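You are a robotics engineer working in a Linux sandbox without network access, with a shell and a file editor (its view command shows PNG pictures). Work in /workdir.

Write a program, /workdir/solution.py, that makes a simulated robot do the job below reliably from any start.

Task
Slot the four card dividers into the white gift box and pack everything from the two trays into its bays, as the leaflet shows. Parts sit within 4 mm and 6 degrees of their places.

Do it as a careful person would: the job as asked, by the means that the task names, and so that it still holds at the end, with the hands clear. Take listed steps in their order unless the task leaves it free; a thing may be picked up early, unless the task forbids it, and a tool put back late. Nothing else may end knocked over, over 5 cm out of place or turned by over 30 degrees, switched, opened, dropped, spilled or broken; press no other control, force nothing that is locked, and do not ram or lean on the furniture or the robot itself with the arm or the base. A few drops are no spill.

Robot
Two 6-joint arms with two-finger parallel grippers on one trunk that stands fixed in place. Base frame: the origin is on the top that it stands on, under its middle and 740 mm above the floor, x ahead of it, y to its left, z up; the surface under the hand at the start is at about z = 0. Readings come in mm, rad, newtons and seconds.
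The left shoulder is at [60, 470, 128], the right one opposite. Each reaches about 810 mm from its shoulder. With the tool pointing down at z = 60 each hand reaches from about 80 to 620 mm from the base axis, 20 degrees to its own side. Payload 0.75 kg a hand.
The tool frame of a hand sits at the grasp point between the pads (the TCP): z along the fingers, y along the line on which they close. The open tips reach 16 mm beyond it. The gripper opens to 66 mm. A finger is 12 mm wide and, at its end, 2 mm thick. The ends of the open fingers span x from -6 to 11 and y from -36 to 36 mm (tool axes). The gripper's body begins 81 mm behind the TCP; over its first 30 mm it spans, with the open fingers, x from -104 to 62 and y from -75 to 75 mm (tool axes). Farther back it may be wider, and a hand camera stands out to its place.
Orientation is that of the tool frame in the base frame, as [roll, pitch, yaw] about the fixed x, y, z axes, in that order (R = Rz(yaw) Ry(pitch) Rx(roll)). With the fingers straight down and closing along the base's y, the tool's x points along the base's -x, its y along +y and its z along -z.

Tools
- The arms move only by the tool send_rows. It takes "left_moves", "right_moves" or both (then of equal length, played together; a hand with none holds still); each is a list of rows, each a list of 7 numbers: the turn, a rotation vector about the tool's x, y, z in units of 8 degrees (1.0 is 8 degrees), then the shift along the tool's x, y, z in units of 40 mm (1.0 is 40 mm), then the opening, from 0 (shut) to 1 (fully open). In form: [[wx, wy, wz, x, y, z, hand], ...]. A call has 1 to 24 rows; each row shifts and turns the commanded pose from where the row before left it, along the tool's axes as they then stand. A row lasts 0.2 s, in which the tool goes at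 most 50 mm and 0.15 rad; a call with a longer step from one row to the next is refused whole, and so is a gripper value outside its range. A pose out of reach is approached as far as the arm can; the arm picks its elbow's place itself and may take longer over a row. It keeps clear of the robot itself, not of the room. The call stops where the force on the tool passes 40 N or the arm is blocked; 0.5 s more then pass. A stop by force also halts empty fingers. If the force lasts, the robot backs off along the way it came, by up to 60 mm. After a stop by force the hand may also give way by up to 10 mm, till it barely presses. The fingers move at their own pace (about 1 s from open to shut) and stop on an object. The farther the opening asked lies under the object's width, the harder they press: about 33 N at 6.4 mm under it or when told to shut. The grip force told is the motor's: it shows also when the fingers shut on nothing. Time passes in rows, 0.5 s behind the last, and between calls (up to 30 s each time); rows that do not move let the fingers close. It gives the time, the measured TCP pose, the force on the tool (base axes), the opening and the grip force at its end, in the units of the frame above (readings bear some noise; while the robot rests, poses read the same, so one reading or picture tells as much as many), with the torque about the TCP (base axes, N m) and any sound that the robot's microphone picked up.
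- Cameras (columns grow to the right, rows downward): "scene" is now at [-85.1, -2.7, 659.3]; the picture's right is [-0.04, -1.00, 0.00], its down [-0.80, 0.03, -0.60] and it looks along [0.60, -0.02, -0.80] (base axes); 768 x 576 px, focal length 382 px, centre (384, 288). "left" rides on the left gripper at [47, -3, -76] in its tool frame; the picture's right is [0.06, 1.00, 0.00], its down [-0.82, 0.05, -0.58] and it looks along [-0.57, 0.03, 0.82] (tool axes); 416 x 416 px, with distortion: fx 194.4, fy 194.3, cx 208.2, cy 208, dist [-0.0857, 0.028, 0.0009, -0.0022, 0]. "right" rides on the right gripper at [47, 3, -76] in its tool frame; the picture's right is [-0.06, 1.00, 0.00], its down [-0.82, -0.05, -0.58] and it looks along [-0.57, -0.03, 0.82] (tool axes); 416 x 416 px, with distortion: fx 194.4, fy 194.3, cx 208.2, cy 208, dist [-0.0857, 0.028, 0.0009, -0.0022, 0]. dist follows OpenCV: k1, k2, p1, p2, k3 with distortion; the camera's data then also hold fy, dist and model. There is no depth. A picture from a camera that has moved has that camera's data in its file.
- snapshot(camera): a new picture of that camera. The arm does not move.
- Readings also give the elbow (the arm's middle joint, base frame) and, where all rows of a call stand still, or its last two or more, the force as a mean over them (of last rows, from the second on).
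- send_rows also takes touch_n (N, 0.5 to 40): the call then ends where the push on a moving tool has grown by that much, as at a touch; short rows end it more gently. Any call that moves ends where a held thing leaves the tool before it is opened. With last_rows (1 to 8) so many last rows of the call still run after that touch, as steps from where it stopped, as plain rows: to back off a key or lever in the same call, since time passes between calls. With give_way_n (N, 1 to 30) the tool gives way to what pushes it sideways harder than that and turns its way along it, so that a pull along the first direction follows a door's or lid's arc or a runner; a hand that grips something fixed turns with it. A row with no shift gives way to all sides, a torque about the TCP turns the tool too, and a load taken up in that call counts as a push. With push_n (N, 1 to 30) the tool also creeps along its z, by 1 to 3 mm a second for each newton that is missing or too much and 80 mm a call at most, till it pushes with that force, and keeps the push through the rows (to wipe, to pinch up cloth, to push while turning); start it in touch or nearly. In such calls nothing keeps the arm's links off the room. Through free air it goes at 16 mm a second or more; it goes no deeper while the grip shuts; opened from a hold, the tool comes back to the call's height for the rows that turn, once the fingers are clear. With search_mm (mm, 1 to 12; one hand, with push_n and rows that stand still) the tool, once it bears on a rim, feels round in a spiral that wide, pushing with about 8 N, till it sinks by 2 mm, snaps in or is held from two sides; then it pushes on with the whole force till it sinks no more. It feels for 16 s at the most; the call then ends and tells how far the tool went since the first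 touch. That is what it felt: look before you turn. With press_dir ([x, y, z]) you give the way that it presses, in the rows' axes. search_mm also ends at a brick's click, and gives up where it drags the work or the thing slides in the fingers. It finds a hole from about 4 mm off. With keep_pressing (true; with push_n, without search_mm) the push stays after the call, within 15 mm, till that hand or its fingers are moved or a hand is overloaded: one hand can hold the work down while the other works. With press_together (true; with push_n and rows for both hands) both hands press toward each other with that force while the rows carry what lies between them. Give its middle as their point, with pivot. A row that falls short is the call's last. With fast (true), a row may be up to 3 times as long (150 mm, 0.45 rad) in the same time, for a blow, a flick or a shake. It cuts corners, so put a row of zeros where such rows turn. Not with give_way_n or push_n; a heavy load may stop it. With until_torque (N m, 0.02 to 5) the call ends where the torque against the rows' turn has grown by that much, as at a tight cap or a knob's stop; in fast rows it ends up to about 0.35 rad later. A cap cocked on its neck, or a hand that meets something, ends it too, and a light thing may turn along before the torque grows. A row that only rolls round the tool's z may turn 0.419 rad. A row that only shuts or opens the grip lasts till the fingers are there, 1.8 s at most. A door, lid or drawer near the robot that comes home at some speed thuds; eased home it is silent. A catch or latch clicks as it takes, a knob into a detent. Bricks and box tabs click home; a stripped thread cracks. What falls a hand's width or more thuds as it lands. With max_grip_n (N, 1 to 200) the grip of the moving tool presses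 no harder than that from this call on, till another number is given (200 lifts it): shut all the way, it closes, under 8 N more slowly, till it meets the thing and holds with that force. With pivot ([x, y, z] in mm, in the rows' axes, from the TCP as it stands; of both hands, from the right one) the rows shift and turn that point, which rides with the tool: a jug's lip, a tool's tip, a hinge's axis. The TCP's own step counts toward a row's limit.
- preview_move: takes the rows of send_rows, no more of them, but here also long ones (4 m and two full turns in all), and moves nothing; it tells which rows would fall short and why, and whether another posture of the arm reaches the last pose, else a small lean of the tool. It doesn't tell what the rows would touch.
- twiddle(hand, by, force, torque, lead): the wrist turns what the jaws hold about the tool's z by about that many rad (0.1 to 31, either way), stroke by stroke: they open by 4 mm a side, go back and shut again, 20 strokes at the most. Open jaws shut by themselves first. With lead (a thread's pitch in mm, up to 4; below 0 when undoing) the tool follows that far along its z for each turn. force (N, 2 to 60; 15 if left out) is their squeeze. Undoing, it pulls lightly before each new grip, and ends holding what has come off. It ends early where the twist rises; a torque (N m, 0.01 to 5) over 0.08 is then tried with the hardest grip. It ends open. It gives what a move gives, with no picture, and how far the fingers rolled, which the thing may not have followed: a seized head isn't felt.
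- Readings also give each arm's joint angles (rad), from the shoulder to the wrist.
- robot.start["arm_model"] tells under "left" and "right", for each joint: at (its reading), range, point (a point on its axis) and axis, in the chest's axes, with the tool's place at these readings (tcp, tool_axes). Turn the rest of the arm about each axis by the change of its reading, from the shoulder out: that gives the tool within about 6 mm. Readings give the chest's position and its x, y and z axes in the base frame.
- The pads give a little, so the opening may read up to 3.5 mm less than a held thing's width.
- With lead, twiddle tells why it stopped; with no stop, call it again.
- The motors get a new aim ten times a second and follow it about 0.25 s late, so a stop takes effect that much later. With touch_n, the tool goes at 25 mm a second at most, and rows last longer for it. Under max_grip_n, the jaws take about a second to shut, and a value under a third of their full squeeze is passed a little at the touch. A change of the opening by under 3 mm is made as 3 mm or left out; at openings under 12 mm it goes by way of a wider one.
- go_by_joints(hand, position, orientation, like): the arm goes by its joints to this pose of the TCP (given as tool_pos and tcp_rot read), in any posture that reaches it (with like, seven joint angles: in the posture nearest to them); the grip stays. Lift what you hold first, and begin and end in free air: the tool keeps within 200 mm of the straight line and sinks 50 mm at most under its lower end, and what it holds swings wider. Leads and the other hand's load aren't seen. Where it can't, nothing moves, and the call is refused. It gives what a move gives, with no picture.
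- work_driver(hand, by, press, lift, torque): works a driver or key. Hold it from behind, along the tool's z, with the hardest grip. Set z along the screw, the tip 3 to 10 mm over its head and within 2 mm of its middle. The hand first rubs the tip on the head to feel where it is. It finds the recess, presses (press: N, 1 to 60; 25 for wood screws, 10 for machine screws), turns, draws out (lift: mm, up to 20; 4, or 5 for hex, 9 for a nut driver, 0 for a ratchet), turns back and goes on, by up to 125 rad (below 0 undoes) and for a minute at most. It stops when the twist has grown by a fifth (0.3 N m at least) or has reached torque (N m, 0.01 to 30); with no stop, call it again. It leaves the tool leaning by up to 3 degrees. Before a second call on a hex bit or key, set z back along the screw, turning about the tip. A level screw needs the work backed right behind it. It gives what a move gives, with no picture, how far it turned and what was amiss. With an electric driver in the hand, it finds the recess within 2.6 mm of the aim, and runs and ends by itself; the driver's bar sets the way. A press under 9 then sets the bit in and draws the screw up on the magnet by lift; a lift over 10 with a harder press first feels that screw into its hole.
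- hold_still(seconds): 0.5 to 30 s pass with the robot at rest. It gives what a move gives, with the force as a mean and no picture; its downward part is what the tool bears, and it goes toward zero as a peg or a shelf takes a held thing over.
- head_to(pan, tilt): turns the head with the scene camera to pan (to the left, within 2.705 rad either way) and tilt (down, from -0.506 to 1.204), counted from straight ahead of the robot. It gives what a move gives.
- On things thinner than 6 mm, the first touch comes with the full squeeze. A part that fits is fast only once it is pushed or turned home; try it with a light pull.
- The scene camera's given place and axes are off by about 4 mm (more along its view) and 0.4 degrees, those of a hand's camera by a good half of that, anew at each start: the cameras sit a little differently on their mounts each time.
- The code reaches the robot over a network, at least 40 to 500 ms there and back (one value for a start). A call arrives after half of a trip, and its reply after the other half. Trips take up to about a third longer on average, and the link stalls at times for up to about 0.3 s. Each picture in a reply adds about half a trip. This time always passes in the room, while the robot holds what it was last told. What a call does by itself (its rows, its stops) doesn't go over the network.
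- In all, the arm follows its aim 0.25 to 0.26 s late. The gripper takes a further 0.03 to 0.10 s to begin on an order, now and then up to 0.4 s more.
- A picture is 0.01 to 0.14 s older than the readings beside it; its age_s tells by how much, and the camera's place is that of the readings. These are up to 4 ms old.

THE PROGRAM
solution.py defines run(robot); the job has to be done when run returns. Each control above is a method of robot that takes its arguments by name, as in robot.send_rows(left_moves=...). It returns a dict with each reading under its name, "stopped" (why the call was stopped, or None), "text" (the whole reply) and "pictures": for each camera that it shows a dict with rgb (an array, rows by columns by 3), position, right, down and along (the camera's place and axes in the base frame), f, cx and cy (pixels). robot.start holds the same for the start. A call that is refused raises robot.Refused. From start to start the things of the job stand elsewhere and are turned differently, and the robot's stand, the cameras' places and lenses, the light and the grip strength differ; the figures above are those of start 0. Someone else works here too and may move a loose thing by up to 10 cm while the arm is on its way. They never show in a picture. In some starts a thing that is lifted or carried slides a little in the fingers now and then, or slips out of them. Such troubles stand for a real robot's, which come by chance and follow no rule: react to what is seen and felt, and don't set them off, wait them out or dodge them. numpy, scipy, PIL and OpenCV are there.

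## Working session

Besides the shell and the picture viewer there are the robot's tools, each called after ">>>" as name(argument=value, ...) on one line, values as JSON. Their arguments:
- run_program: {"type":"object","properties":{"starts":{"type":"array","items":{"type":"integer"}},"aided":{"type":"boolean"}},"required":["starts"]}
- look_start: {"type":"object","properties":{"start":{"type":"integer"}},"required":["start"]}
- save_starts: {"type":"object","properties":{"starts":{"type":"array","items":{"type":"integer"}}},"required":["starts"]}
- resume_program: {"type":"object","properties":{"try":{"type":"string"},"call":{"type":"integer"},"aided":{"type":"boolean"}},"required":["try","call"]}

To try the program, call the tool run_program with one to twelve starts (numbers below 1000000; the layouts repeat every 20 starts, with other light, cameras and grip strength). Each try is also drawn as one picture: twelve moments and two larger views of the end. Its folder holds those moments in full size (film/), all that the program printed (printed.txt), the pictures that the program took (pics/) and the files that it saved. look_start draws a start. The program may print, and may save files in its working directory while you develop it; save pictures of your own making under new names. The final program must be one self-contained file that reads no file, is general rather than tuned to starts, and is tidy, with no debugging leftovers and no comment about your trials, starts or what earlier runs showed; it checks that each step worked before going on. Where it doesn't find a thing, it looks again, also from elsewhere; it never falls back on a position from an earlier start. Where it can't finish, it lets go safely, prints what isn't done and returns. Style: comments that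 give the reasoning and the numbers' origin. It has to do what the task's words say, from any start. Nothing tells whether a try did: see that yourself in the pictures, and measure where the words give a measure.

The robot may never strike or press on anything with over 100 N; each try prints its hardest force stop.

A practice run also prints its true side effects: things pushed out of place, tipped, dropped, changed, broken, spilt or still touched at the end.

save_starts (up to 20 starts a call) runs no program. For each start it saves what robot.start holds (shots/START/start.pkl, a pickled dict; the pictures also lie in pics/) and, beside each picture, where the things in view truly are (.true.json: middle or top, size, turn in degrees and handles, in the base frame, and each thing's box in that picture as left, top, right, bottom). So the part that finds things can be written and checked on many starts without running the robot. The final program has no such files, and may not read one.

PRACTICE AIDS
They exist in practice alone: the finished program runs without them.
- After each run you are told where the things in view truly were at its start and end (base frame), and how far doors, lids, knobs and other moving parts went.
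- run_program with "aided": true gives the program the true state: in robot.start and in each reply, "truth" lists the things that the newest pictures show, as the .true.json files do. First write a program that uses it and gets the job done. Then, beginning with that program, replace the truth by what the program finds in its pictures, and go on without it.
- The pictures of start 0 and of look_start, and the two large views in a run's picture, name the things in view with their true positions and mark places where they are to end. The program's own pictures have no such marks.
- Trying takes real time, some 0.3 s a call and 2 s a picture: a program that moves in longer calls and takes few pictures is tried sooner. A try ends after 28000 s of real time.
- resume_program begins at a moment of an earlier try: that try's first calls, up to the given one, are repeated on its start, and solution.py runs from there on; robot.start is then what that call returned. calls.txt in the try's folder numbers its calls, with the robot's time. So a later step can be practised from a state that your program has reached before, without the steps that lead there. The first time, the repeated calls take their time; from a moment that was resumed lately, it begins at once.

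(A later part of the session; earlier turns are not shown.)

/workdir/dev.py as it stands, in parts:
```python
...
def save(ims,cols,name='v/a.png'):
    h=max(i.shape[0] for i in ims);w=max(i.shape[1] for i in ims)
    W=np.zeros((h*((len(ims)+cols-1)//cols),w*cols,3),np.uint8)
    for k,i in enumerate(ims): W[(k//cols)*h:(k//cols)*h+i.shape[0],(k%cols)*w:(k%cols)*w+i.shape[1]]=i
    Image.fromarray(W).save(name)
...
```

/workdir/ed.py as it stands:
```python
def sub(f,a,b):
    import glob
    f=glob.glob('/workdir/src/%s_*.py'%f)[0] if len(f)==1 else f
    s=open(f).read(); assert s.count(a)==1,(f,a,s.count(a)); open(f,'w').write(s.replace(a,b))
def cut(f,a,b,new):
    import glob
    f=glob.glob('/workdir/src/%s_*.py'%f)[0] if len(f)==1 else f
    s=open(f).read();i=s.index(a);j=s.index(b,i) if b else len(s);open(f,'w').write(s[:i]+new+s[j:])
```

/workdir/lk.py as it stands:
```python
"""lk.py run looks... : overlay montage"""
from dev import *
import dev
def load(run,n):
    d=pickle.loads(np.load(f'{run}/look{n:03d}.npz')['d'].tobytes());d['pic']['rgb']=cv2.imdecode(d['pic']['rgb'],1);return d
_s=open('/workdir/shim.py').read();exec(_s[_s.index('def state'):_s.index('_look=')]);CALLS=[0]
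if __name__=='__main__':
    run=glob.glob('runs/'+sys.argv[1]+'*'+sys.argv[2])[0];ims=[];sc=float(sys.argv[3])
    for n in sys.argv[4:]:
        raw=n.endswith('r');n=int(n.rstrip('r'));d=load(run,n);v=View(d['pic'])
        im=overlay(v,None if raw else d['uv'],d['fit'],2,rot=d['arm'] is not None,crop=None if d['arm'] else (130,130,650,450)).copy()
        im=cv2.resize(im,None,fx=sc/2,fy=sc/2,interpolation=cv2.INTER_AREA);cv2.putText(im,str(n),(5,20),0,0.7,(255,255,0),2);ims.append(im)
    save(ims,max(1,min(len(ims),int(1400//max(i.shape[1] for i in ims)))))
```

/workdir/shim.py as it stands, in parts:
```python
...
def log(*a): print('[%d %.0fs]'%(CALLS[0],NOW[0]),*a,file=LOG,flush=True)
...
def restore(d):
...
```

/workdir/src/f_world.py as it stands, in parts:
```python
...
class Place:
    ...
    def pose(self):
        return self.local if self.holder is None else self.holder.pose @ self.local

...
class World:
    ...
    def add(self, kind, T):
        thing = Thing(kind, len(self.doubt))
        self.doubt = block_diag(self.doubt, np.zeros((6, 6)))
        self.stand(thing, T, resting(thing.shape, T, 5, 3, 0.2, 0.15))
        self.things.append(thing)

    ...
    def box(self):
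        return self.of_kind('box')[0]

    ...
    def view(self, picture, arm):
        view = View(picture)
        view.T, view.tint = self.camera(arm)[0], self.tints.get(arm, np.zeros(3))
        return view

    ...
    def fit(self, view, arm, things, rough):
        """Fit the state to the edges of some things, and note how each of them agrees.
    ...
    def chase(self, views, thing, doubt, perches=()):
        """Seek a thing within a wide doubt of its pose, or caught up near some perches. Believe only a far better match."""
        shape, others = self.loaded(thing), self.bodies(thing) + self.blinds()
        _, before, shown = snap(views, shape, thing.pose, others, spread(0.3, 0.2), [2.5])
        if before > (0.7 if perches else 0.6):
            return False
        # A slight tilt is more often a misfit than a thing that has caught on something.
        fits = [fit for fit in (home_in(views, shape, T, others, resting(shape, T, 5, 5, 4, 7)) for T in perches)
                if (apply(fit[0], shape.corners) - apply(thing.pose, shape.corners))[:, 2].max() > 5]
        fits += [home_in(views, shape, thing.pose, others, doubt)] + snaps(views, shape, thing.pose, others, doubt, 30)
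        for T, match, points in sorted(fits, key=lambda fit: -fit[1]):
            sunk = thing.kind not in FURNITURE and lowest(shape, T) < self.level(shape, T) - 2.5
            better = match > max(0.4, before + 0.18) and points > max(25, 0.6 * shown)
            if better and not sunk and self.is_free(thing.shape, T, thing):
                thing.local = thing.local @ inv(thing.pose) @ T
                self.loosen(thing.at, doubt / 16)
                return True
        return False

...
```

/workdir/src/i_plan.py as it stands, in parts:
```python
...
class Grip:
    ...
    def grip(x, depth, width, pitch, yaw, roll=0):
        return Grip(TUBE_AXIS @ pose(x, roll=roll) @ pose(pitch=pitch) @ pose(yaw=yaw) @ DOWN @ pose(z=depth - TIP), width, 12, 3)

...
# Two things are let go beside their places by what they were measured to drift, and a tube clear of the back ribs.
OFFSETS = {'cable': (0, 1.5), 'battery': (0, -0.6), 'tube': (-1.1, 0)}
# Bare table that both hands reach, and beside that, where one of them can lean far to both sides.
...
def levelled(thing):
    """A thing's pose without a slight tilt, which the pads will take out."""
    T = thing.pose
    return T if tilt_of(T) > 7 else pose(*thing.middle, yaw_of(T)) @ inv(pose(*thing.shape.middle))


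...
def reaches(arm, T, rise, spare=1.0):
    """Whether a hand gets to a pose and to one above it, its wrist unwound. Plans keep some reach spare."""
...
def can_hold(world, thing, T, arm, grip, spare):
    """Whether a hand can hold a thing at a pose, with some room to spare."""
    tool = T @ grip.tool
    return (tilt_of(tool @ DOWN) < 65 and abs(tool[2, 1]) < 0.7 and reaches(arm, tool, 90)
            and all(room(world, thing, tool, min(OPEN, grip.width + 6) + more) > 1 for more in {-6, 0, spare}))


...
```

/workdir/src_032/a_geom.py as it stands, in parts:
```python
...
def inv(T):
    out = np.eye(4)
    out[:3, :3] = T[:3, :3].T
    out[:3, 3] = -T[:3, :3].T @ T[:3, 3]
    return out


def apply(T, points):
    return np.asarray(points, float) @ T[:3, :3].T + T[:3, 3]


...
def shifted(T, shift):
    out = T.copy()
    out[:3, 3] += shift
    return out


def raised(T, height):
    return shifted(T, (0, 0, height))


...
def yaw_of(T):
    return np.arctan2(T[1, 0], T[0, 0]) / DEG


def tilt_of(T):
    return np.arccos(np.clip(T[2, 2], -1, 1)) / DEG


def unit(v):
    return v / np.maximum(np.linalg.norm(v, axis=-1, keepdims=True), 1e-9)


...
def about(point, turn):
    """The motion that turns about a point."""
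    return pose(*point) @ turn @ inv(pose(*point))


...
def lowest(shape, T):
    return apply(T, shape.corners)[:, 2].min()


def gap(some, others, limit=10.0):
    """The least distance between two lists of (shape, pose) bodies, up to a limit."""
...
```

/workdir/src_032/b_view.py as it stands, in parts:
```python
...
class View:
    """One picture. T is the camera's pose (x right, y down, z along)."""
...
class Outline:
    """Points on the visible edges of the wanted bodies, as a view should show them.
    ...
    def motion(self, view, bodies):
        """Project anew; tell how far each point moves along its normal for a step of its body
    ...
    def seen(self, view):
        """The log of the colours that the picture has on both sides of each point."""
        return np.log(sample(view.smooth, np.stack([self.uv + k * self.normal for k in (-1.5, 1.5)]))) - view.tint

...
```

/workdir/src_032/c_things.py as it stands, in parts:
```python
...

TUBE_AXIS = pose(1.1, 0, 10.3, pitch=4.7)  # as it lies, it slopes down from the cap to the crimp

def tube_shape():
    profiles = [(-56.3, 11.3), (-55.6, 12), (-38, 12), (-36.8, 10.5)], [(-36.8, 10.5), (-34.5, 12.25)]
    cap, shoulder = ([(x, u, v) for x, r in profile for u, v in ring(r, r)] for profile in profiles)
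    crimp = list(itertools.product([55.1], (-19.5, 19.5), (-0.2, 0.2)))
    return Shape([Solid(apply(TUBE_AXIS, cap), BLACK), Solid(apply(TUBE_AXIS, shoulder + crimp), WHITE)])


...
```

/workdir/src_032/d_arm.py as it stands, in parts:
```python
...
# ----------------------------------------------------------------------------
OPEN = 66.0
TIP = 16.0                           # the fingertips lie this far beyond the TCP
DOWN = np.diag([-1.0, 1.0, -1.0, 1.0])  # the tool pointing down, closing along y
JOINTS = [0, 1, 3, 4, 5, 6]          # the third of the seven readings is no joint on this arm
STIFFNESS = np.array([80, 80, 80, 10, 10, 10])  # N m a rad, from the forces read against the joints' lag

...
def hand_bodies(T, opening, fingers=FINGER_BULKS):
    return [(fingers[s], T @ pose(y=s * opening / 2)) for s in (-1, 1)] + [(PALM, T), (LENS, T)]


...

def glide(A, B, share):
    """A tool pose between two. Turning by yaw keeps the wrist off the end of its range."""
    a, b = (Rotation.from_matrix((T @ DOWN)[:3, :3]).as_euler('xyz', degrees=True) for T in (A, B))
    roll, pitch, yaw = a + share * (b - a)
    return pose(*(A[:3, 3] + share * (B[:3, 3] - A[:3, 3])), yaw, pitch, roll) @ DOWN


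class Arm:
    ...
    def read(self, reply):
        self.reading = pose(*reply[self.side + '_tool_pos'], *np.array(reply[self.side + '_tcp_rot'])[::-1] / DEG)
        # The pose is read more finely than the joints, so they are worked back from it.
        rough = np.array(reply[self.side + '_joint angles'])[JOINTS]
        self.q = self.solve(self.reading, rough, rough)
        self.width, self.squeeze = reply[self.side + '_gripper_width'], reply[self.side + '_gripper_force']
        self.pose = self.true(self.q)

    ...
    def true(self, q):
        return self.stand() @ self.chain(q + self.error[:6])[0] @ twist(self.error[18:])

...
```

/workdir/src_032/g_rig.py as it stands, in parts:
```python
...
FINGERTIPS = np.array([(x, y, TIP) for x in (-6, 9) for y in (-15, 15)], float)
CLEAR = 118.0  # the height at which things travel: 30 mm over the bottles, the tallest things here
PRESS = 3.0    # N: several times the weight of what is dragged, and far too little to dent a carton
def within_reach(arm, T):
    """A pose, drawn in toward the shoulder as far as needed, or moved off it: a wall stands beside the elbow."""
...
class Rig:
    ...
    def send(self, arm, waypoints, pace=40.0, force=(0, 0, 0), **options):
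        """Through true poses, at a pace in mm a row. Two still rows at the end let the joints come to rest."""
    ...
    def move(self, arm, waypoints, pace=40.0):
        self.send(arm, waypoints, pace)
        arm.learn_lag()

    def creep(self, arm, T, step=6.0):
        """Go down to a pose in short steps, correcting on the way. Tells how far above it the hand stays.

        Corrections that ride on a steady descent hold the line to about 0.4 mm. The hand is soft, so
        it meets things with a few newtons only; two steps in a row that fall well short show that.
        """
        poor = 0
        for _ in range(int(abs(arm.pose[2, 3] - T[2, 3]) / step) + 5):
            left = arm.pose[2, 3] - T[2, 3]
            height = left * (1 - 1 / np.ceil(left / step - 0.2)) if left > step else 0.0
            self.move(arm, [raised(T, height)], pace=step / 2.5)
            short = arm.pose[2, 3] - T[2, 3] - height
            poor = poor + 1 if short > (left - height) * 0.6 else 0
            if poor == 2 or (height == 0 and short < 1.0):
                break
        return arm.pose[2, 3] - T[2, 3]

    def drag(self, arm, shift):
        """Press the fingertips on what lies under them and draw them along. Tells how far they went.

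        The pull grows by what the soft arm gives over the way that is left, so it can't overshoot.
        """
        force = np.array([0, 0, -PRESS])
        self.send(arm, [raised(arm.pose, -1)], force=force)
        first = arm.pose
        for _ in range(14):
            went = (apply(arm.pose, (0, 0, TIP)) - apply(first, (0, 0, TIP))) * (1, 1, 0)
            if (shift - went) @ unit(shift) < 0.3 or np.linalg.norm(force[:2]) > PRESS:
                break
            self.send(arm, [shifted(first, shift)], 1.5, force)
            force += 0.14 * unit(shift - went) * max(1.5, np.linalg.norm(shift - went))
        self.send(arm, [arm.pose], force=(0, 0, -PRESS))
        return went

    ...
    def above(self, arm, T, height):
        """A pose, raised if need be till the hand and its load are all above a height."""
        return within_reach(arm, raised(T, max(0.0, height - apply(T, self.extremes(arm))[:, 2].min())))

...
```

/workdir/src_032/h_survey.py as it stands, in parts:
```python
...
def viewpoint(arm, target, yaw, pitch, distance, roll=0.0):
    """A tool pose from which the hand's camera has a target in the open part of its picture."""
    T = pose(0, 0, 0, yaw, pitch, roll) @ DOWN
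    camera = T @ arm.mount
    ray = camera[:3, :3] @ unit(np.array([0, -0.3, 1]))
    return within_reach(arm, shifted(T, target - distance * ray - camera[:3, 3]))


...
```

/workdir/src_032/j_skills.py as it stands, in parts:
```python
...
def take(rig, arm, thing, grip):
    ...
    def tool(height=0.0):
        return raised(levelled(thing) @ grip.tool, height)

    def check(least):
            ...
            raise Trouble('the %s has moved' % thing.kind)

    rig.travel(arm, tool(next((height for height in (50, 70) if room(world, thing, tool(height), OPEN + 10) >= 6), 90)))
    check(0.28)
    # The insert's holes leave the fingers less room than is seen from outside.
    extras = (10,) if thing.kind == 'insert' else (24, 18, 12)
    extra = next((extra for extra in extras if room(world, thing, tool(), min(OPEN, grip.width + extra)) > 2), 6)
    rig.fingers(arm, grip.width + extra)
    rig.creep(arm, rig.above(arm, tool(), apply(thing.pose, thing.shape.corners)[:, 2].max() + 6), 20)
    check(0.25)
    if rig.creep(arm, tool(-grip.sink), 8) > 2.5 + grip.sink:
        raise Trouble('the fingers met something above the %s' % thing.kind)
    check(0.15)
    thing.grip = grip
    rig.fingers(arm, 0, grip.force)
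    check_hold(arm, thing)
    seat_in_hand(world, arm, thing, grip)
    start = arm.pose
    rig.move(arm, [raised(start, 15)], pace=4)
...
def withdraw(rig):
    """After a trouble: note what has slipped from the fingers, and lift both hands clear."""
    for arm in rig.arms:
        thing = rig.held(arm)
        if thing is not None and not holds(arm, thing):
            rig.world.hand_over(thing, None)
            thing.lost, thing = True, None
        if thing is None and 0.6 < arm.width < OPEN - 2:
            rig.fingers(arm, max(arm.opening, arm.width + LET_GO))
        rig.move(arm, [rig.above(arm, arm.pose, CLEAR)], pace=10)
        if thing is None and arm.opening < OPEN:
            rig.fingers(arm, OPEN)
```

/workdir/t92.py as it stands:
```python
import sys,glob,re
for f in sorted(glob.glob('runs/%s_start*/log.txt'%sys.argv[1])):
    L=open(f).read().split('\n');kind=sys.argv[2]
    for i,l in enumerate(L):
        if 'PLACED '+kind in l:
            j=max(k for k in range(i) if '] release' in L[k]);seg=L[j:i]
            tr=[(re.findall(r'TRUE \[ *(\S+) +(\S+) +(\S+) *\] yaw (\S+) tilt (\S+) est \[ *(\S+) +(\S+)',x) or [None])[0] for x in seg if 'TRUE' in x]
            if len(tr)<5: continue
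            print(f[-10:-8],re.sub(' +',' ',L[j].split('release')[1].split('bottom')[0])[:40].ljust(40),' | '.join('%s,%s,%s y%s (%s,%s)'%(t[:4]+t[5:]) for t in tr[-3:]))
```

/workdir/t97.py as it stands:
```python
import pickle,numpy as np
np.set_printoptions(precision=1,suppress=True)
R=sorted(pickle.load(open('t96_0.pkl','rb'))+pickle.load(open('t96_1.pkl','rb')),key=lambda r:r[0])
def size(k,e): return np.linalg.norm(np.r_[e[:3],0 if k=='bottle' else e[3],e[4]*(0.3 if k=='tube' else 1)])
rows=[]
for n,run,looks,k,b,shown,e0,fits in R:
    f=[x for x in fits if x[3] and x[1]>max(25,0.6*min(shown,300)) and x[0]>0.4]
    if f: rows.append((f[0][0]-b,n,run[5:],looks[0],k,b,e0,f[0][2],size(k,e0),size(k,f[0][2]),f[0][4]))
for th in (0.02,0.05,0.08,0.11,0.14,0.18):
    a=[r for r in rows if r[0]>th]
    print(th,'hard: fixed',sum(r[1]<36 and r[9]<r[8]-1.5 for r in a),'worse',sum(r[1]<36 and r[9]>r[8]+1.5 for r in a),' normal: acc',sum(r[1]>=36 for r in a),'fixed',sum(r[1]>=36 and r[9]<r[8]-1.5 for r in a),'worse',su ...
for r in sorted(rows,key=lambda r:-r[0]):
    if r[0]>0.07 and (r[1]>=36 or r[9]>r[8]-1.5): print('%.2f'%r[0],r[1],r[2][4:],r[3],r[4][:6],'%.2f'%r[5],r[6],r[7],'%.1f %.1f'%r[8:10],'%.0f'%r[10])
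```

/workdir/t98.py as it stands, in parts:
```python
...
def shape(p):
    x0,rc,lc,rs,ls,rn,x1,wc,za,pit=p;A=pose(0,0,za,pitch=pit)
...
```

```bash
cd /workdir && export OMP_NUM_THREADS=1 OPENBLAS_NUM_THREADS=1 && for r in 021 025 027 030; do python3 t92.py $r tube | grep -v " -[12][0-9][0-9]\." | sed -E 's/\([^)]*\)//g; s/ +/ /g; s/\[ *\S+ \S+ /[/; s/ \S+ \S+ ?\]/]/; s/\|[^|]*\|/|/' | cut -c1-70 | paste - -; done; grep -E "follow tube" runs/030_start33/log.txt | cut -c1-120 | sed -n 14,24p
```

```text
t3 [29.1 8.] 30.4,102.9,48.3 y-1 | 29.3,102.9,18.3 y0 	t3 [17.6 0.] 31.2,58.8,34.3 y0 | 31.3,58.8,18.3 y0 
t4 [23.9 8.] 30.7,102.5,43. y1 | 29.6,104.4,18.1 y1 	t4 [20.5 0.] 31.1,58.3,38.8 y0 | 30.9,59.3,17.8 y0 
t5 [23.2 8.] 29.4,102.6,41.7 y1 | 29.4,104.6,17.8 y1 	t5 [19.3 0.] 30.1,58.4,39.2 y0 | 30.1,57.5,18.2 y0 
t6 [22.1 8.] 31.5,103.2,41.8 y0 | 29.5,106.,17.8 y-4 	t6 [17. 0.] 30.7,56.7,33.6 y0 | 29.6,56.7,17.6 y-1 
t0 [21.8 8.] 30.4,103.7,40.9 y0 | 31.,105.6,18. y0 	t0 [19.9 0.] 32.2,59.,40.1 y1 | 32.3,58.9,18. y0 
11 [29.7 12.] 29.2,103.8,47.9 y2 | 30.1,105.9,17.9 y1 	11 [15.8 0.] 31.8,58.8,36.1 y0 | 30.8,58.8,18.1 y0 
12 [27.4 8.] 29.9,105.4,46.6 y2 | 30.1,105.3,17.7 y1 	12 [15.8 0.] 32.8,58.2,35.2 y1 | 31.8,58.2,18.2 y1 
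15 [26.4 12.] 30.,103.1,47.1 y2 | 30.,104.2,18.2 y1 	15 [14.1 0.] 31.9,58.,34.2 y1 | 30.9,58.1,18.2 y1 
19 [23.7 8.] 30.5,104.,43.8 y1 | 31.3,106.,17.9 y1 	19 [17.6 0.] 32.6,58.8,37.9 y1 | 32.7,58.7,17.8 y1 
t7 [24.1 8.] 31.1,104.1,43.9 y1 | 32.4,106.,17.9 y0 	t7 [17. 0.] 32.8,57.6,37.3 y0 | 31.9,57.7,18.3 y0 
t8 [21.7 8.] 30.,104.,40.8 y1 | 29.9,104.,17.9 y2 	t8 [16.4 0.] 31.8,58.1,34.2 y0 | 30.8,58.1,18.2 y0 
t9 [24.8 8.] 30.1,103.,44.6 y0 | 30.2,103.9,17.6 y0 	t9 [17.6 0.] 33.1,58.9,37. y0 | 32.1,56.9,18. y0 
21 [42.8 0.] 33.8,106.5,61.7 y0 | 33.8,105.4,17.8 y0 	21 [14. -0.] 36.5,57.3,32. y0 | 31.5,56.3,18. y2 
22 [37. -0.] 39.8,106.7,56. y0 | 33.8,101.7,18. y4 	22 [14.4 -0.] 39.1,56.9,29.3 y0 | 34.2,58.,19.3 y0 
23 [42.2 0.] 33.2,106.8,61.6 y0 | 30.6,101.5,17.6 y3 	23 [12. 0.] 36.7,57.9,31.8 y0 | 34.6,61.7,18.8 y-2 
24 [15.2 0.] 36.8,57.,30. y0 | 33.7,57.7,18.1 y2 	25 [40.4 0.] 33.8,106.4,59.9 y0 | 31.8,106.5,17.9 y0 
26 [40.4 0.] 32.2,106.3,59.7 y0 | 31.2,106.2,17.8 y0 	26 [17.5 0.] 33.8,57.1,31.9 y0 | 32.8,58.1,17.9 y2 
27 [40.4 0.] 33.8,105.7,59.9 y0 | 32.8,105.9,17.9 y0 	27 [13.6 -0.] 36.9,57.1,32. y0 | 32.1,58.7,18. y-3 
28 [12.4 -0.] 35.7,58.2,30. y0 | 31.7,56.2,18. y3 	29 [41. 0.] 33.9,106.4,59.9 y0 | 33.1,106.4,18. y0 
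29 [14.2 -0.] 35.9,56.4,32. y0 | 32.9,56.5,18.1 y3 	
20 [22.8 8.] 32.2,102.4,42. y0 | 31.4,103.6,18.1 y0 	20 [19.9 0.] 31.9,57.3,36.1 y0 | 30.8,57.5,18.1 y-1 
25 [25.4 8.] 32.2,103.6,45. y0 | 32.2,104.7,18.1 y0 	25 [15.8 0.] 31.7,57.6,33. y0 | 30.8,56.6,18. y0 
30 [25.1 8.] 33.3,102.3,43.8 y0 | 33.3,104.2,17.9 y0 	30 [17.6 0.] 32.9,57.3,37.8 y0 | 32.9,56.3,17.8 y1 
31 [23.9 8.] 29.9,102.7,39.8 y0 | 30.9,103.7,17.8 y1 	31 [16.4 0.] 31.4,57.8,33. y0 | 29.3,58.8,18. y0 
32 [24.4 8.] 32.2,103.3,41.9 y0 | 31.2,104.3,18. y0 	32 [17. 0.] 32.1,57.4,36. y0 | 33.,59.4,18. y-2 
33 [24.4 8.] 33.2,102.,42.8 y0 | 33.3,103.9,17.9 y0 	33 [17. 0.] 30.3,58.,37.1 y0 | 32.4,59.8,18.1 y-2 
34 [23.6 8.] 31.6,102.6,42.8 y0 | 30.8,103.7,17.9 y0 	34 [16.4 0.] 31.,57.4,32.1 y0 | 30.,57.5,18.1 y0 
35 [23.6 8.] 29.9,102.7,39.9 y0 | 29.9,104.7,17.9 y0 	35 [14.6 0.] 30.,58.6,25.2 y0 | 28.9,58.7,9.2 y0 
38 [24.6 8.] 30.9,103.2,42.9 y0 | 29.9,104.2,17.9 y0 	38 [15.8 0.] 30.7,59.2,35.9 y0 | 29.7,59.2,17.9 y0 
[405 668s]  follow tube 0.49/167 on 0.76 TRUE [ 33.2 102.   42.8] yaw 0 tilt 8 est [ 33.3 102.5  41.8]
[412 676s]  follow tube 0.87/102 on 0.80 TRUE [ 33.3 103.9  17.9] yaw 0 tilt 2 est [ 32.4 104.2  17.7]
[415 686s]  follow tube 0.87/131 on 0.82 TRUE [  66.3 -257.2   18.1] yaw -3 tilt 2 est [  69.2 -257.1   17.8]
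[419 691s]  follow tube 0.87/147 on 0.78 TRUE [  66.3 -257.2   18.1] yaw -3 tilt 2 est [  69.2 -257.1   17.7]
[423 697s]  follow tube 0.87/154 on 0.74 TRUE [  66.3 -257.2   18.1] yaw -3 tilt 2 est [  69.  -257.    17.7]
[430 712s]  follow tube 0.37/179 on 0.80 TRUE [ 30.8  55.1 101. ] yaw 0 tilt 2 est [ 31.4  55.9 101. ]
[435 718s]  follow tube 0.45/179 on 0.76 TRUE [33.  57.9 83.1] yaw 0 tilt 3 est [33.1 58.3 77.7]
[439 726s]  follow tube 0.46/178 on 0.77 TRUE [32.  57.9 89.1] yaw 0 tilt 7 est [32.9 58.  84.3]
[444 733s]  follow tube 0.40/176 on 0.70 TRUE [31.1 56.9 61.1] yaw -1 tilt 7 est [32.5 57.6 55.7]
[449 739s]  follow tube 0.44/128 on 0.69 TRUE [30.3 58.  37.1] yaw 0 tilt 7 est [31.4 58.2 32.2]
[456 747s]  follow tube 0.65/99 on 0.77 TRUE [32.4 59.8 18.1] yaw -2 tilt 2 est [32.4 60.1 18.2]
```

```bash
cd /workdir && python3 - <<'EOF'
import json,glob
f=glob.glob('shots/0/pics/*scene*.true.json')[0];d=json.load(open(f))
print(type(d), d.keys() if isinstance(d,dict) else '')
for t in (d['things'] if isinstance(d,dict) else d):
    if any(k in t['name'] for k in ('tube','box','cable','tea')): print(t)
print({k:v for k,v in d.items() if k!='things'} if isinstance(d,dict) else '')
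EOF
ls runs/032_start51 | grep -v -E "look|cp" ; ls runs/032_start51/film | head -20; ls runs | grep -v _start | head
```

```text
<class 'dict'> dict_keys(['time_s', 'things'])
{'name': 'white gift box', 'centre': [377.0, -21.0, 31.0], 'size': [259.0, 190.0, 62.0], 'yaw': -78.0, 'tilt': 0, 'foot_top_z': [0.0, 62.0], 'box': [312, 240, 461, 354]}
{'name': 'cream gift tube', 'centre': [418.0, -223.0, 18.0], 'size': [39.0, 112.0, 28.0], 'yaw': -87.0, 'tilt': 2, 'foot_top_z': [2.0, 34.0], 'box': [461, 260, 488, 302]}
{'name': 'cream gift tube', 'centre': [422.0, -287.0, 18.0], 'size': [39.0, 112.0, 28.0], 'yaw': -87.0, 'tilt': 2, 'foot_top_z': [2.0, 34.0], 'box': [489, 259, 518, 300]}
{'name': 'coiled cable', 'centre': [325.0, 203.0, 13.0], 'size': [38.0, 54.0, 18.0], 'yaw': 0.0, 'tilt': 0, 'foot_top_z': [4.0, 22.0], 'box': [258, 313, 286, 333]}
{'name': 'tea carton', 'centre': [329.0, -411.0, 19.0], 'size': [38.0, 54.0, 30.0], 'yaw': 3.0, 'tilt': 0, 'foot_top_z': [4.0, 34.0], 'box': [557, 296, 596, 322]}
{'time_s': 0.0}
calls.txt
film
film.png
final.pkl
log.txt
pics
printed.txt
solution.py
00_0s.png
01_53s.png
02_132s.png
03_207s.png
04_335s.png
05_642s.png
06_794s.png
07_1092s.png
08_1350s.png
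09_1660s.png
10_2268s.png
11_2316s.png
```

```bash
cd /workdir && python3 - <<'EOF'
from PIL import Image
im=Image.open('runs/032_start51/film.png');print(im.size)
w,h=im.size
im.crop((0,int(h*0.55),w,h)).save('v/a.png')
EOF
```

```text
(1280, 1000)
```

View /workdir/v/a.png

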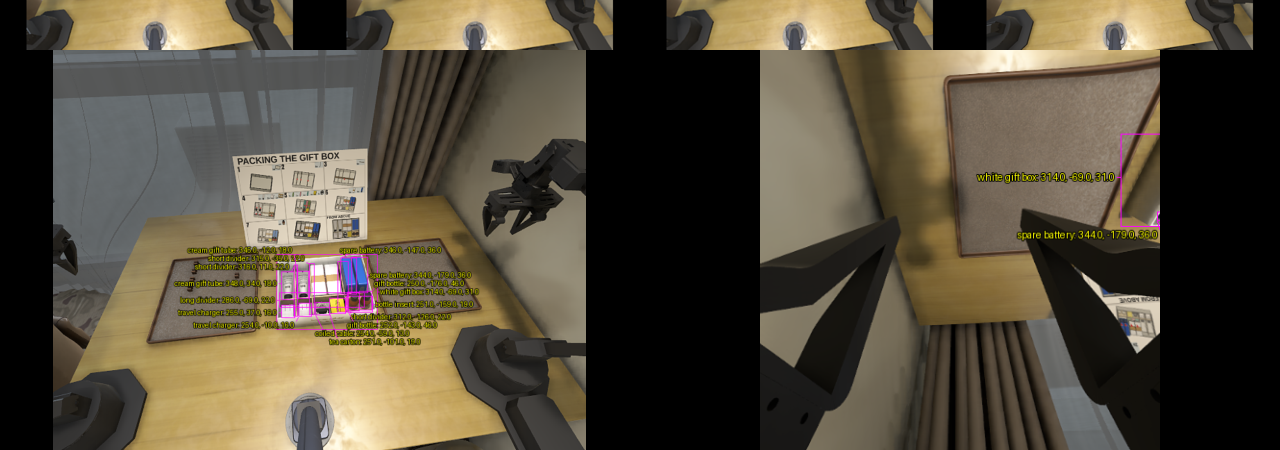

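```bash
cd /workdir && export OMP_NUM_THREADS=1 OPENBLAS_NUM_THREADS=1 && cat > e1.py <<'EOF'
from ed import *
sub('c','TUBE_AXIS = pose(1.1, 0, 10.3, pitch=4.7)','TUBE_AXIS = pose(1.3, 0, 10.2, pitch=4.9)')
sub('c','profiles = [(-56.3, 11.3), (-55.6, 12), (-38, 12), (-36.8, 10.5)], [(-36.8, 10.5), (-34.5, 12.25)]',
        'profiles = [(-56, 11), (-55.3, 11.7), (-38.2, 11.7), (-37, 11.2)], [(-37, 11.2), (-34.2, 12.05)]')
sub('c','[55.1], (-19.5, 19.5)','[56], (-19.7, 19.7)')
sub('i',"'tube': (-1.1, 0)}","'tube': (-0.7, 0.5)}")
EOF
python3 e1.py; (timeout 570 python3 t96.py 0 & timeout 570 python3 t96.py 1; wait); python3 t97.py | head -28; python3 - <<'EOF'
import pickle,numpy as np,collections
np.set_printoptions(precision=2,suppress=True)
R=pickle.load(open('/workdir/t96_0.pkl','rb'))+pickle.load(open('/workdir/t96_1.pkl','rb'))
for k in sorted({r[3] for r in R}):
    a=[r for r in R if r[3]==k and r[0]>=36];print(k,len(a),'%.2f'%np.median([r[4] for r in a]),np.median([r[6] for r in a],0),np.std([r[6] for r in a],0))
EOF
```

```text
0.02 hard: fixed 20 worse 5  normal: acc 175 fixed 6 worse 32
0.05 hard: fixed 18 worse 5  normal: acc 62 fixed 4 worse 17
0.08 hard: fixed 18 worse 5  normal: acc 20 fixed 4 worse 6
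0.11 hard: fixed 17 worse 4  normal: acc 7 fixed 3 worse 1
0.14 hard: fixed 14 worse 3  normal: acc 4 fixed 2 worse 0
0.18 hard: fixed 10 worse 2  normal: acc 1 fixed 0 worse 0
0.39 4 start25 150 tube 0.15 [-2.  -0.2  4.2 -0.8 -8.3] [-0.5  0.3  9.1  0.1 -7.9] 5.4 9.4 3
0.24 336 start45 152 tube 0.45 [-1.  -1.   0.8 -1.  -0.8] [-1.2  0.1  1.7  1.6 -0.9] 1.9 2.6 4
0.22 20 start33 156 tube 0.37 [-2.8 -0.2  4.9 -0.2  6.7] [-4.3 -0.2  8.2 -0.1  5.8] 6.0 9.4 1
0.21 21 start33 298 tea 0.29 [-0.8  1.  -1.7  0.2 -0.6] [-0.9  1.4  0.7 -0.   0.1] 2.2 1.8 1
0.18 19 start33 154 tube 0.35 [-2.9 -0.7  5.3 -1.   6.6] [-3.3 -0.7  7.6 -0.9  5.9] 6.5 8.5 1
0.15 138 start51 95 short  0.49 [-1.2  0.1 -3.9  0.2  2.7] [-0.9  0.  -1.  -0.   0.2] 4.9 1.4 1
0.15 235 start45 146 tube 0.47 [-1.9 -0.4  0.6 -1.1 -0.2] [-2.   1.1  1.5  1.7 -0.3] 2.3 3.2 7
0.15 25 start49 108 long d 0.43 [-2.2 -7.9 -6.3 -0.3  0.8] [-2.4 -8.9 -0.6 -0.3  0.2] 10.3 9.2 2
0.15 438 start51 89 short  0.52 [-1.4  0.4 -4.1  1.   2.5] [-1.2  0.1 -0.9  0.9 -0.3] 5.2 1.8 4
0.14 223 start40 155 tube 0.40 [-1.9 -0.2  1.2  1.7  1.6] [-8.  -0.8  3.3  0.3  1.5] 2.9 8.7 3
0.13 18 start33 152 tube 0.42 [-2.  -0.   4.7 -1.   6.7] [-2.2 -0.   8.1 -0.7  6. ] 5.6 8.6 1
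0.13 211 start42 184 charge 0.52 [-0.3 -0.9 -1.2  0.2  1.4] [-0.3 -1.1  0.3 -0.4 -0.8] 2.1 1.5 1
0.11 181 start41 275 cable 0.35 [ 0.8  0.3 -1.1  5.5 -0. ] [ 0.1 -0.3 -0.   1.1  0. ] 5.6 1.1 10
0.11 396 start41 144 tube 0.45 [-2.1  0.2  1.   0.1  0.4] [-6.1  0.6  5.4 -0.5 -0.8] 2.4 8.2 8
0.11 415 start44 95 short  0.54 [ 0.1 -0.1 -0.6 -0.1 -0.4] [ 0.4 -0.  -0.5 -0.3 -0.8] 0.8 1.1 0
0.11 17 start33 148 tube 0.36 [-0.6 -0.9 -0.3 -1.1  2.3] [-0.4 -0.4  6.2 -0.8 -6.3] 1.7 6.5 6
0.11 123 start45 142 tube 0.44 [-1.8 -1.4  0.6 -1.6 -0. ] [-2.1  0.   1.4  1.5  0.2] 2.8 2.9 6
0.10 483 start42 155 tube 0.41 [-0.3 -0.3  0.6  0.7  0.4] [-0.5  0.1 11.8  0.5 -9.7] 1.0 12.1 8
0.09 305 start50 129 tube 0.45 [-0.9 -0.3  0.8 -0.8  1.2] [-0.9  0.3  1.2  0.8  0.8] 1.5 1.8 1
0.09 148 start46 410 bottle 0.47 [ 1.1  0.1 -0.9  0.4  0.9] [ 1.6 -0.2 -0.7  3.3 -0.5] 1.7 1.8 6
0.09 460 start51 137 tube 0.51 [-1.4  0.5  0.9  1.5  0. ] [-1.2  1.   1.1  1.   0.4] 2.3 2.2 9
0.09 12 start27 93 short  0.33 [-0.  -0.2 -4.3 -0.5  0.8] [-0.9 -0.4  3.7 -0.3 -0.8] 4.4 4.0 8
battery 40 0.70 [-0.23  0.47 -0.07  0.01 -0.02] [0.48 0.49 0.42 0.45 0.62]
bottle 57 0.49 [ 0.41  0.06 -0.52  0.21  0.77] [0.58 0.5  0.34 0.39 0.51]
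cable 21 0.41 [ 0.57  0.29 -1.07  0.58  0.19] [0.41 0.46 0.56 1.92 0.26]
charger 38 0.62 [ 0.06 -0.29 -0.66  0.15 -0.01] [0.91 0.49 0.56 0.46 0.5 ]
insert 45 0.56 [ 0.42 -0.23 -0.47  0.21 -0.02] [0.68 0.59 0.38 0.48 0.47]
long divider 52 0.65 [-0.24  0.21 -0.29  0.19 -0.18] [0.5  0.6  0.48 0.39 0.45]
short divider 168 0.55 [-0.29 -0.36 -0.17  0.04 -0.17] [0.64 0.56 0.94 0.45 0.6 ]
tea 23 0.69 [-0.32  0.36  0.04 -0.   -0.18] [0.43 0.45 0.35 0.35 0.27]
tube 56 0.52 [-1.28  0.21  0.76  0.36  0.33] [0.46 0.56 0.43 0.66 0.56]
```

```bash
cd /workdir && export OMP_NUM_THREADS=1 OPENBLAS_NUM_THREADS=1 && cat t72.py | head -20; cat > t90.py <<'EOF'
from t94 import *
import re
pics=pickle.load(open('shots/0/start.pkl','rb'))['pictures']
for run in ['runs/032_start49','runs/032_start51','runs/032_start40','runs/032_start44']:
  L=open(run+'/log.txt').read().split('\n');seen=set()
  for i,l in enumerate(L):
    if '] inspect' in l and '] look' in L[i-3] and L[i-3].split()[0]==l.split()[0] and L[i-1].split()[3] not in seen and L[i-1].split()[3] in ('long','short','tube'):
        seen.add(L[i-1].split()[3]);d=load(run,int(L[i-2].split()[3]));w=restore(d['after']);t=[t for t in w.things if t.holder in w.arms][0];arm=t.holder;free=w.arms[arm is w.arms[0]]
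        T=raised(arm.pose,40-lowest(*t.body));target=T@t.local
        working = hand_bodies(T, arm.width) + hand_bodies(raised(T, 60), arm.width)
        bodies = [(t.shape, target)] + w.bodies(t) + working[:4];view=View(pics[free.side]);s=''
        for yaw, pitch in itertools.product((30, 60, 90), (-25, -45)):
          for distance in range(220, 460, 30):
            X = viewpoint(free, apply(target, t.shape.middle), -free.sign * yaw, pitch, distance)
            hand = hand_bodies(X, OPEN)
            if reaches(free, X, 0) and apply(X, FINGERTIPS)[:, 2].min() > 105 and gap(hand, working, 30) >= 30:
                view.T = X @ free.mount
                M = Outline(view, bodies + hand, [0]).motion(view, bodies)[0][:,:3]
                s+=' %d/%d/%d: %.0f %.0f |'%(yaw,pitch,distance,np.abs(M[:,2]).sum(),np.abs(M@t.local[0,:3]).sum());break
        print(run[-2:],t.kind[:5],arm.side[0],s)
EOF
python3 t90.py
```

```text
from lk import *
def cp(run,n):
    d,done=pickle.load(open('runs/%s/cp%02d.pkl'%(run,n),'rb'));w=restore(d);return w,[w.things[i] for i in done]
st=pickle.load(open('shots/0/start.pkl','rb'))
if __name__=='__main__':
  for run in sys.argv[1].split(','):
    for n in map(int,sys.argv[2:]):
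        w,done=cp(run,n);kind,x,y,z=PACKING[n];place=Place(w.box,pose(x,y,FLOOR+z))
        thing=min((t for t in w.of_kind(kind) if t not in done),key=lambda t:apart(t.pose,w.box.pose)[0])
        arm,grip,stop=route(w,thing,place)
        if stop is not place: continue
        target=raised(place.pose,36);T=target@grip.tool;free=w.arms[arm is w.arms[0]]
        working=hand_bodies(T,grip.width)+hand_bodies(raised(T,60),grip.width);bodies=[(thing.shape,target)]+w.bodies(thing)+working[:4]
        def info(a,X,b):
            v=View(st['pictures'][a.side]);v.T=X@a.mount;o=Outline(v,b,[0]);D=o.motion(v,b)[0][:,:3] if len(o.uv) else np.zeros((0,3));return len(D),D.T@D
        own=info(arm,T,bodies)[1];out=[]
        for yaw,pitch in itertools.product((30,60,90),(-25,-45)):
            for distance in range(220,460,30):
                X=viewpoint(free,apply(target,thing.shape.middle),-free.sign*yaw,pitch,distance);hand=hand_bodies(X,OPEN)
                if reaches(free,X,0) and apply(X,FINGERTIPS)[:,2].min()>105 and gap(hand,working,30)>=30:
49 short l  30/-25/340: 10 3 | 30/-45/220: 51 11 | 60/-25/340: 30 8 | 60/-45/250: 89 22 | 90/-25/340: 40 14 | 90/-45/250: 102 33 |
49 long  l  30/-25/310: 57 35 | 30/-45/250: 127 86 | 60/-25/280: 36 21 | 60/-45/220: 88 56 | 90/-25/280: 30 10 | 90/-45/220: 75 32 |
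51 short l  30/-25/340: 13 3 | 30/-45/220: 62 11 | 60/-25/340: 34 13 | 60/-45/280: 79 21 | 90/-25/310: 56 18 | 90/-45/250: 103 35 |
51 long  l  30/-25/280: 82 54 | 30/-45/250: 121 94 | 60/-25/250: 55 35 | 60/-45/250: 100 48 | 90/-25/250: 40 25 | 90/-45/220: 72 45 |
51 tube r  30/-25/370: 7 7 | 30/-45/280: 20 12 | 60/-25/340: 8 7 | 60/-45/280: 9 6 | 90/-25/280: 13 9 | 90/-45/250: 15 7 |
40 short l  30/-25/340: 25 4 | 30/-45/250: 74 14 | 60/-25/340: 43 14 | 60/-45/250: 97 30 | 90/-25/310: 60 19 | 90/-45/250: 93 37 |
40 long  l  30/-25/310: 64 27 | 30/-45/250: 124 54 | 60/-25/310: 48 18 | 60/-45/250: 104 50 | 90/-25/280: 8 6 | 90/-45/220: 21 12 |
40 tube l  30/-25/340: 6 8 | 30/-45/280: 17 10 | 60/-25/370: 6 9 | 60/-45/280: 19 16 | 90/-25/370: 1 3 | 90/-45/280: 16 12 |
44 short l  30/-25/370: 24 10 | 30/-45/280: 76 26 | 60/-25/340: 48 19 | 60/-45/250: 100 47 | 90/-25/310: 54 23 | 90/-45/250: 100 41 |
44 long  l  30/-25/310: 60 27 | 30/-45/250: 114 53 | 60/-25/310: 53 23 | 60/-45/250: 107 50 | 90/-25/280: 23 11 | 90/-45/220: 67 31 |
44 tube l  30/-25/370: 4 7 | 30/-45/280: 19 12 | 60/-25/370: 2 3 | 60/-45/280: 16 10 | 90/-25/370: 6 4 | 90/-45/280: 14 9 |
```

```bash
cd /workdir && grep -hE "SEEK (box|tray|long|short)|CHASED (box|tray)|not where it was" runs/0{21,25,27,30,32}_start*/log.txt | sed -E 's/ +/ /g' | cut -c1-110 | head -30; grep -hE "SEEK" runs/0{21,25,27,30,32}_start*/log.txt | awk '{print $4}' | sort | uniq -c
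```

```text
[361 621s] TROUBLE the tube is not where it was
[497 766s] CHASED box from 0.27 by [ -0.1 -27.2 0. -0.1 -0. 0. ]
[983 1533s] TROUBLE the cable is not where it was
[1012 1655s] TROUBLE the tea is not where it was
[190 339s] CHASED box from 0.30 by [ 9.8 -1.1 -0. 0.1 -0.1 -0.8]
[195 347s] CHASED box from 0.34 by [ 5.5 -0.4 0. -0.1 0.1 -0.2]
[729 1263s] TROUBLE the dental kit is not where it was
[646 1058s] TROUBLE the insert is not where it was
[601 1182s] TROUBLE the insert is not where it was
[763 1530s] SEEK tray 0.36 [ 6.4 -13.8 0.2 0.3 0.2 -1.2]
[766 1551s] TROUBLE the cotton buds is not where it was
[289 502s] SEEK long divider 0.97 False
[289 502s] SEEK long divider 0.97 [ 224.4 114.2 -106.3 -0.2 0.5 13.6]
     39 battery
     25 cable
      7 charger
     10 cotton
      1 dental
      5 insert
      2 long
      1 tea
      5 towel
      1 tray
     53 tube
```

```bash
cd /workdir && export OMP_NUM_THREADS=1 OPENBLAS_NUM_THREADS=1 && cat > e1.py <<'EOF'
from ed import *
# A: come and go in the plane of the pads
sub('d','''def glide(A, B, share):''','''def backed_off(T, height):
    """A tool pose raised in the plane of its pads, so that even a hand that leans sideways slides off a thing."""
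    up = (0, 0, 1) - T[2, 1] * T[:3, 1]
    return shifted(T, height * up / up[2])


def glide(A, B, share):''')
sub('g','def creep(self, arm, T, step=6.0):','def creep(self, arm, T, step=6.0, line=raised):')
sub('g','self.move(arm, [raised(T, height)], pace=step / 2.5)','self.move(arm, [line(T, height)], pace=step / 2.5)')
sub('j','''        return raised(levelled(thing) @ grip.tool, height)
''','''        return backed_off(levelled(thing) @ grip.tool, height)
''')
sub('j','''    rig.creep(arm, rig.above(arm, tool(), apply(thing.pose, thing.shape.corners)[:, 2].max() + 6), 20)
    check(0.25)
    if rig.creep(arm, tool(-grip.sink), 8) > 2.5 + grip.sink:''','''    depth = apply(thing.pose, thing.shape.corners)[:, 2].max() - apply(tool(), FINGERTIPS)[:, 2].min()
    rig.creep(arm, tool(depth + 6), 20, backed_off)
    check(0.25)
    if rig.creep(arm, tool(-grip.sink), 8, backed_off) > 2.5 + grip.sink:''')
sub('j','''        rig.move(arm, [rig.above(arm, arm.pose, CLEAR)], pace=10)
''','''        T = within_reach(arm, backed_off(arm.pose, 25 if thing is None else 0))
        rig.move(arm, [T, rig.above(arm, T, CLEAR)], pace=10)
''')
sub('i','''    return (tilt_of(tool @ DOWN) < 65 and abs(tool[2, 1]) < 0.7 and reaches(arm, tool, 90)
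''','''    return (tilt_of(tool @ DOWN) < 65 and abs(tool[2, 1]) < 0.7 and reaches(arm, tool, 90)
            and (abs(tool[2, 1]) < 0.05 or reaches(arm, backed_off(tool, 90), 0))
''')
# B
sub('f','''        for T, match, points in sorted(fits, key=lambda fit: -fit[1]):
''','''        # What is held stands out from the rest, so less proves enough; but not the white tube over the white box.
        margin = 0.11 if thing.holder in self.arms and thing.kind != 'tube' else 0.18
        for T, match, points in sorted(fits, key=lambda fit: -fit[1]):
''')
sub('f','better = match > max(0.4, before + 0.18) and points > max(25, 0.6 * shown)','better = match > max(0.4, before + margin) and points > np.clip(0.6 * shown, 25, 200)')
# E
sub('g','''    def drag(self, arm, shift):
        """Press the fingertips on what lies under them and draw them along. Tells how far they went.
''','''    def drag(self, arm, shift, turn):
        """Press the fingertips on what lies under them, and draw and turn them along. Tells how far they went.
''')
sub('g','''        first = arm.pose
        for _ in range(14):''','''        first = about(apply(arm.pose, (4, 0, TIP)), pose(yaw=turn)) @ arm.pose
        for attempt in range(14):''')
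sub('g','''            went = (apply(arm.pose, (0, 0, TIP)) - apply(first, (0, 0, TIP))) * (1, 1, 0)
            if (shift - went) @ unit(shift) < 0.3 or''','''            went = (apply(arm.pose, (4, 0, TIP)) - apply(first, (4, 0, TIP))) * (1, 1, 0)
            if attempt and (shift - went) @ unit(shift) < 0.3 or''')
EOF
python3 e1.py; grep -n "TIP)" src/*.py | cut -c1-170
```

```text
src/d_arm.py:197:        return np.cross(axes, apply(T, (0, 0, TIP)) - points) @ force / 1000 / STIFFNESS
src/g_rig.py:6:FINGERTIPS = np.array([(x, y, TIP) for x in (-6, 9) for y in (-15, 15)], float)
src/g_rig.py:93:        first = about(apply(arm.pose, (4, 0, TIP)), pose(yaw=turn)) @ arm.pose
src/g_rig.py:95:            went = (apply(arm.pose, (4, 0, TIP)) - apply(first, (4, 0, TIP))) * (1, 1, 0)
src/i_plan.py:16:    return [Grip(pose(*spot, yaw, pitch) @ DOWN @ pose(z=-TIP), width, force, cost + rank + abs(pitch) / 12)
src/i_plan.py:25:        tool = shifted(T, shape.middle + 0.2 * size * T[:3, 2]) @ DOWN @ pose(z=min(10, size.min() - 13) - TIP)
src/i_plan.py:34:        return Grip(TUBE_AXIS @ pose(x, roll=roll) @ pose(pitch=pitch) @ pose(yaw=yaw) @ DOWN @ pose(z=depth - TIP), width, 12, 3)
src/i_plan.py:43:    return [Grip(lengthwise @ pose(x, 0, 18, roll=roll) @ pose(0, 0, -depth, yaw, pitch) @ DOWN @ pose(z=-TIP), 36, 5,
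src/i_plan.py:214:            T = pose(*over[:2], over[2] - depth[0], yaw_of(place.pose), pitch, roll) @ DOWN @ pose(-4, 0, -TIP)
src/j_skills.py:233:    spot = apply(tool, (0, 0, TIP))
src/j_skills.py:272:        world.loosen(thing.at, seen_from(thing.local, pose(z=TIP), spread(0.5, 1)))
```

```bash
cd /workdir && export OMP_NUM_THREADS=1 OPENBLAS_NUM_THREADS=1 && cat > e1.py <<'EOF'
from ed import *
cut('d','OPEN = 66.0','JOINTS =','''OPEN = 66.0
TIP = 16.0                              # the fingertips lie this far beyond the TCP
POINT = (4, 0, TIP)                     # and this is their middle
DOWN = np.diag([-1.0, 1.0, -1.0, 1.0])  # the tool pointing down, closing along y
''')
sub('d','JOINTS = [0, 1, 3, 4, 5, 6]          #','JOINTS = [0, 1, 3, 4, 5, 6]             #')
sub('d','apply(T, (0, 0, TIP)) - points','apply(T, POINT) - points')
cut('g','        first = about(apply(arm.pose, (4','        self.send(arm, [arm.pose], force','''        start = apply(arm.pose, POINT)
        goal = shifted(about(start, pose(yaw=turn)) @ arm.pose, shift)
        while np.linalg.norm(force[:2]) < PRESS:
            self.send(arm, [goal], 1.5, force)
            went = (apply(arm.pose, POINT) - start) * (1, 1, 0)
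            if (shift - went) @ unit(shift) < 0.3:
                break
            force += 0.14 * unit(shift - went) * max(1.5, np.linalg.norm(shift - went))
''')
sub('i','@ DOWN @ pose(-4, 0, -TIP)','@ DOWN @ inv(pose(*POINT))')
sub('j','''    spot = apply(tool, (0, 0, TIP))
    went = rig.drag(arm, (apply(place.pose, spot) - apply(thing.pose, spot)) * (1, 1, 0))
''','''    spot, turn = apply(tool, POINT), np.clip(yaw_of(place.pose @ inv(thing.pose)), -10, 10)
    went = rig.drag(arm, (apply(place.pose, spot) - apply(thing.pose, spot)) * (1, 1, 0), turn)
''')
EOF
python3 e1.py; sed -n '/def drag/,/def fingers/p' src/g_rig.py; git -C /workdir status 2>/dev/null | head -2; sed -n '/def drag/,/def fingers/p' src_032/g_rig.py | tail -14
```

```text
    def drag(self, arm, shift, turn):
        """Press the fingertips on what lies under them, and draw and turn them along. Tells how far they went.

        The pull grows by what the soft arm gives over the way that is left, so it can't overshoot.
        """
        force = np.array([0, 0, -PRESS])
        self.send(arm, [raised(arm.pose, -1)], force=force)
        start = apply(arm.pose, POINT)
        goal = shifted(about(start, pose(yaw=turn)) @ arm.pose, shift)
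        while np.linalg.norm(force[:2]) < PRESS:
            self.send(arm, [goal], 1.5, force)
            went = (apply(arm.pose, POINT) - start) * (1, 1, 0)
            if (shift - went) @ unit(shift) < 0.3:
                break
            force += 0.14 * unit(shift - went) * max(1.5, np.linalg.norm(shift - went))
        self.send(arm, [arm.pose], force=(0, 0, -PRESS))
        return went

    def fingers(self, arm, opening, force=None):
        """
        force = np.array([0, 0, -PRESS])
        self.send(arm, [raised(arm.pose, -1)], force=force)
        first = arm.pose
        for _ in range(14):
            went = (apply(arm.pose, (0, 0, TIP)) - apply(first, (0, 0, TIP))) * (1, 1, 0)
            if (shift - went) @ unit(shift) < 0.3 or np.linalg.norm(force[:2]) > PRESS:
                break
            self.send(arm, [shifted(first, shift)], 1.5, force)
            force += 0.14 * unit(shift - went) * max(1.5, np.linalg.norm(shift - went))
        self.send(arm, [arm.pose], force=(0, 0, -PRESS))
        return went

    def fingers(self, arm, opening, force=None):
```

```bash
cd /workdir && for f in runs/0{25,27,30,32}_start*/log.txt; do echo -n "$(grep -c '== take short divider' $f)/$(grep -c '== take long' $f) "; done; echo; cat drops.py; grep -n CHECKPOINT runs/032_start49/log.txt | head -4;  grep -n "CHECKPOINT 17" runs/032_start45/log.txt; grep -n "CHECKPOINT 13" runs/032_start41/log.txt
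```

```text
4/1 1/0 4/1 4/1 4/1 4/1 4/1 4/1 4/1 4/1 4/1 4/1 4/1 4/1 4/1 4/1 4/1 4/1 4/1 4/1 4/1 4/1 3/1 4/1 4/1 4/1 4/1 4/1 4/1 4/1 4/1 4/1 4/1 4/1 4/1 4/1 4/1 4/1 4/1 4/1 4/1 4/1 3/1 4/1 
# dev only: let things go in the air, to practise the recovery
SEED=1;_full=list(PACKING);_run2=run;_ps2=pack_step;_take=take;DROP=[None];PLAN={}
def take(rig,arm,thing,grip):
    _take(rig,arm,thing,grip);f,DROP[0]=DROP[0],None
    if f is None: return
    if f>=0: rig.travel(arm,rig.above(arm,shifted(arm.pose,f*(rig.world.box.middle-arm.pose[:3,3])*(1,1,0)),CLEAR))
    rig.fingers(arm,grip.width+4);rig.fingers(arm,0);raise Trouble('EVENT dropped %s %s'%(thing.kind,f))
def pack_step(rig,step,packed):
    DROP[0]=PLAN[step]
    try: _ps2(rig,step,packed);log('STEP OK')
    except Trouble as e:
        log('STEP FAILED',e);finish(rig)
        for t in rig.world.things:
            if t.lost: rig.world.put(t,None,pose(2000,0),spread(1,1))
look_over=lambda *a:None
def run(robot):
    r=np.random.default_rng(int(abs(robot.start['left_tool_pos'][0]*1e4+robot.start['right_tool_pos'][1]*10))+SEED)
    ns=sorted(r.choice([0,3,4,5,6,8,9,10,12,13,16,18],4,False,p=np.array([2,2,1.5,1.5,2,1,1,1,1,1,3,2])/19));ns=sorted(set(ns)|({8} if 18 in ns else set()))
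    p=[(int(n),float(r.choice([0,.15,.3,.45,.6,.75]))) for n in ns]
    PLAN.update({_full[n]:f for n,f in p});PACKING[:]=list(PLAN);log('PLAN',p);_run2(robot)
18:[34 74s] CHECKPOINT 0
109:[155 268s] CHECKPOINT 1
153:[208 353s] CHECKPOINT 2
205:[276 469s] CHECKPOINT 3
939:[1248 2238s] CHECKPOINT 17
753:[1023 1845s] CHECKPOINT 13
```

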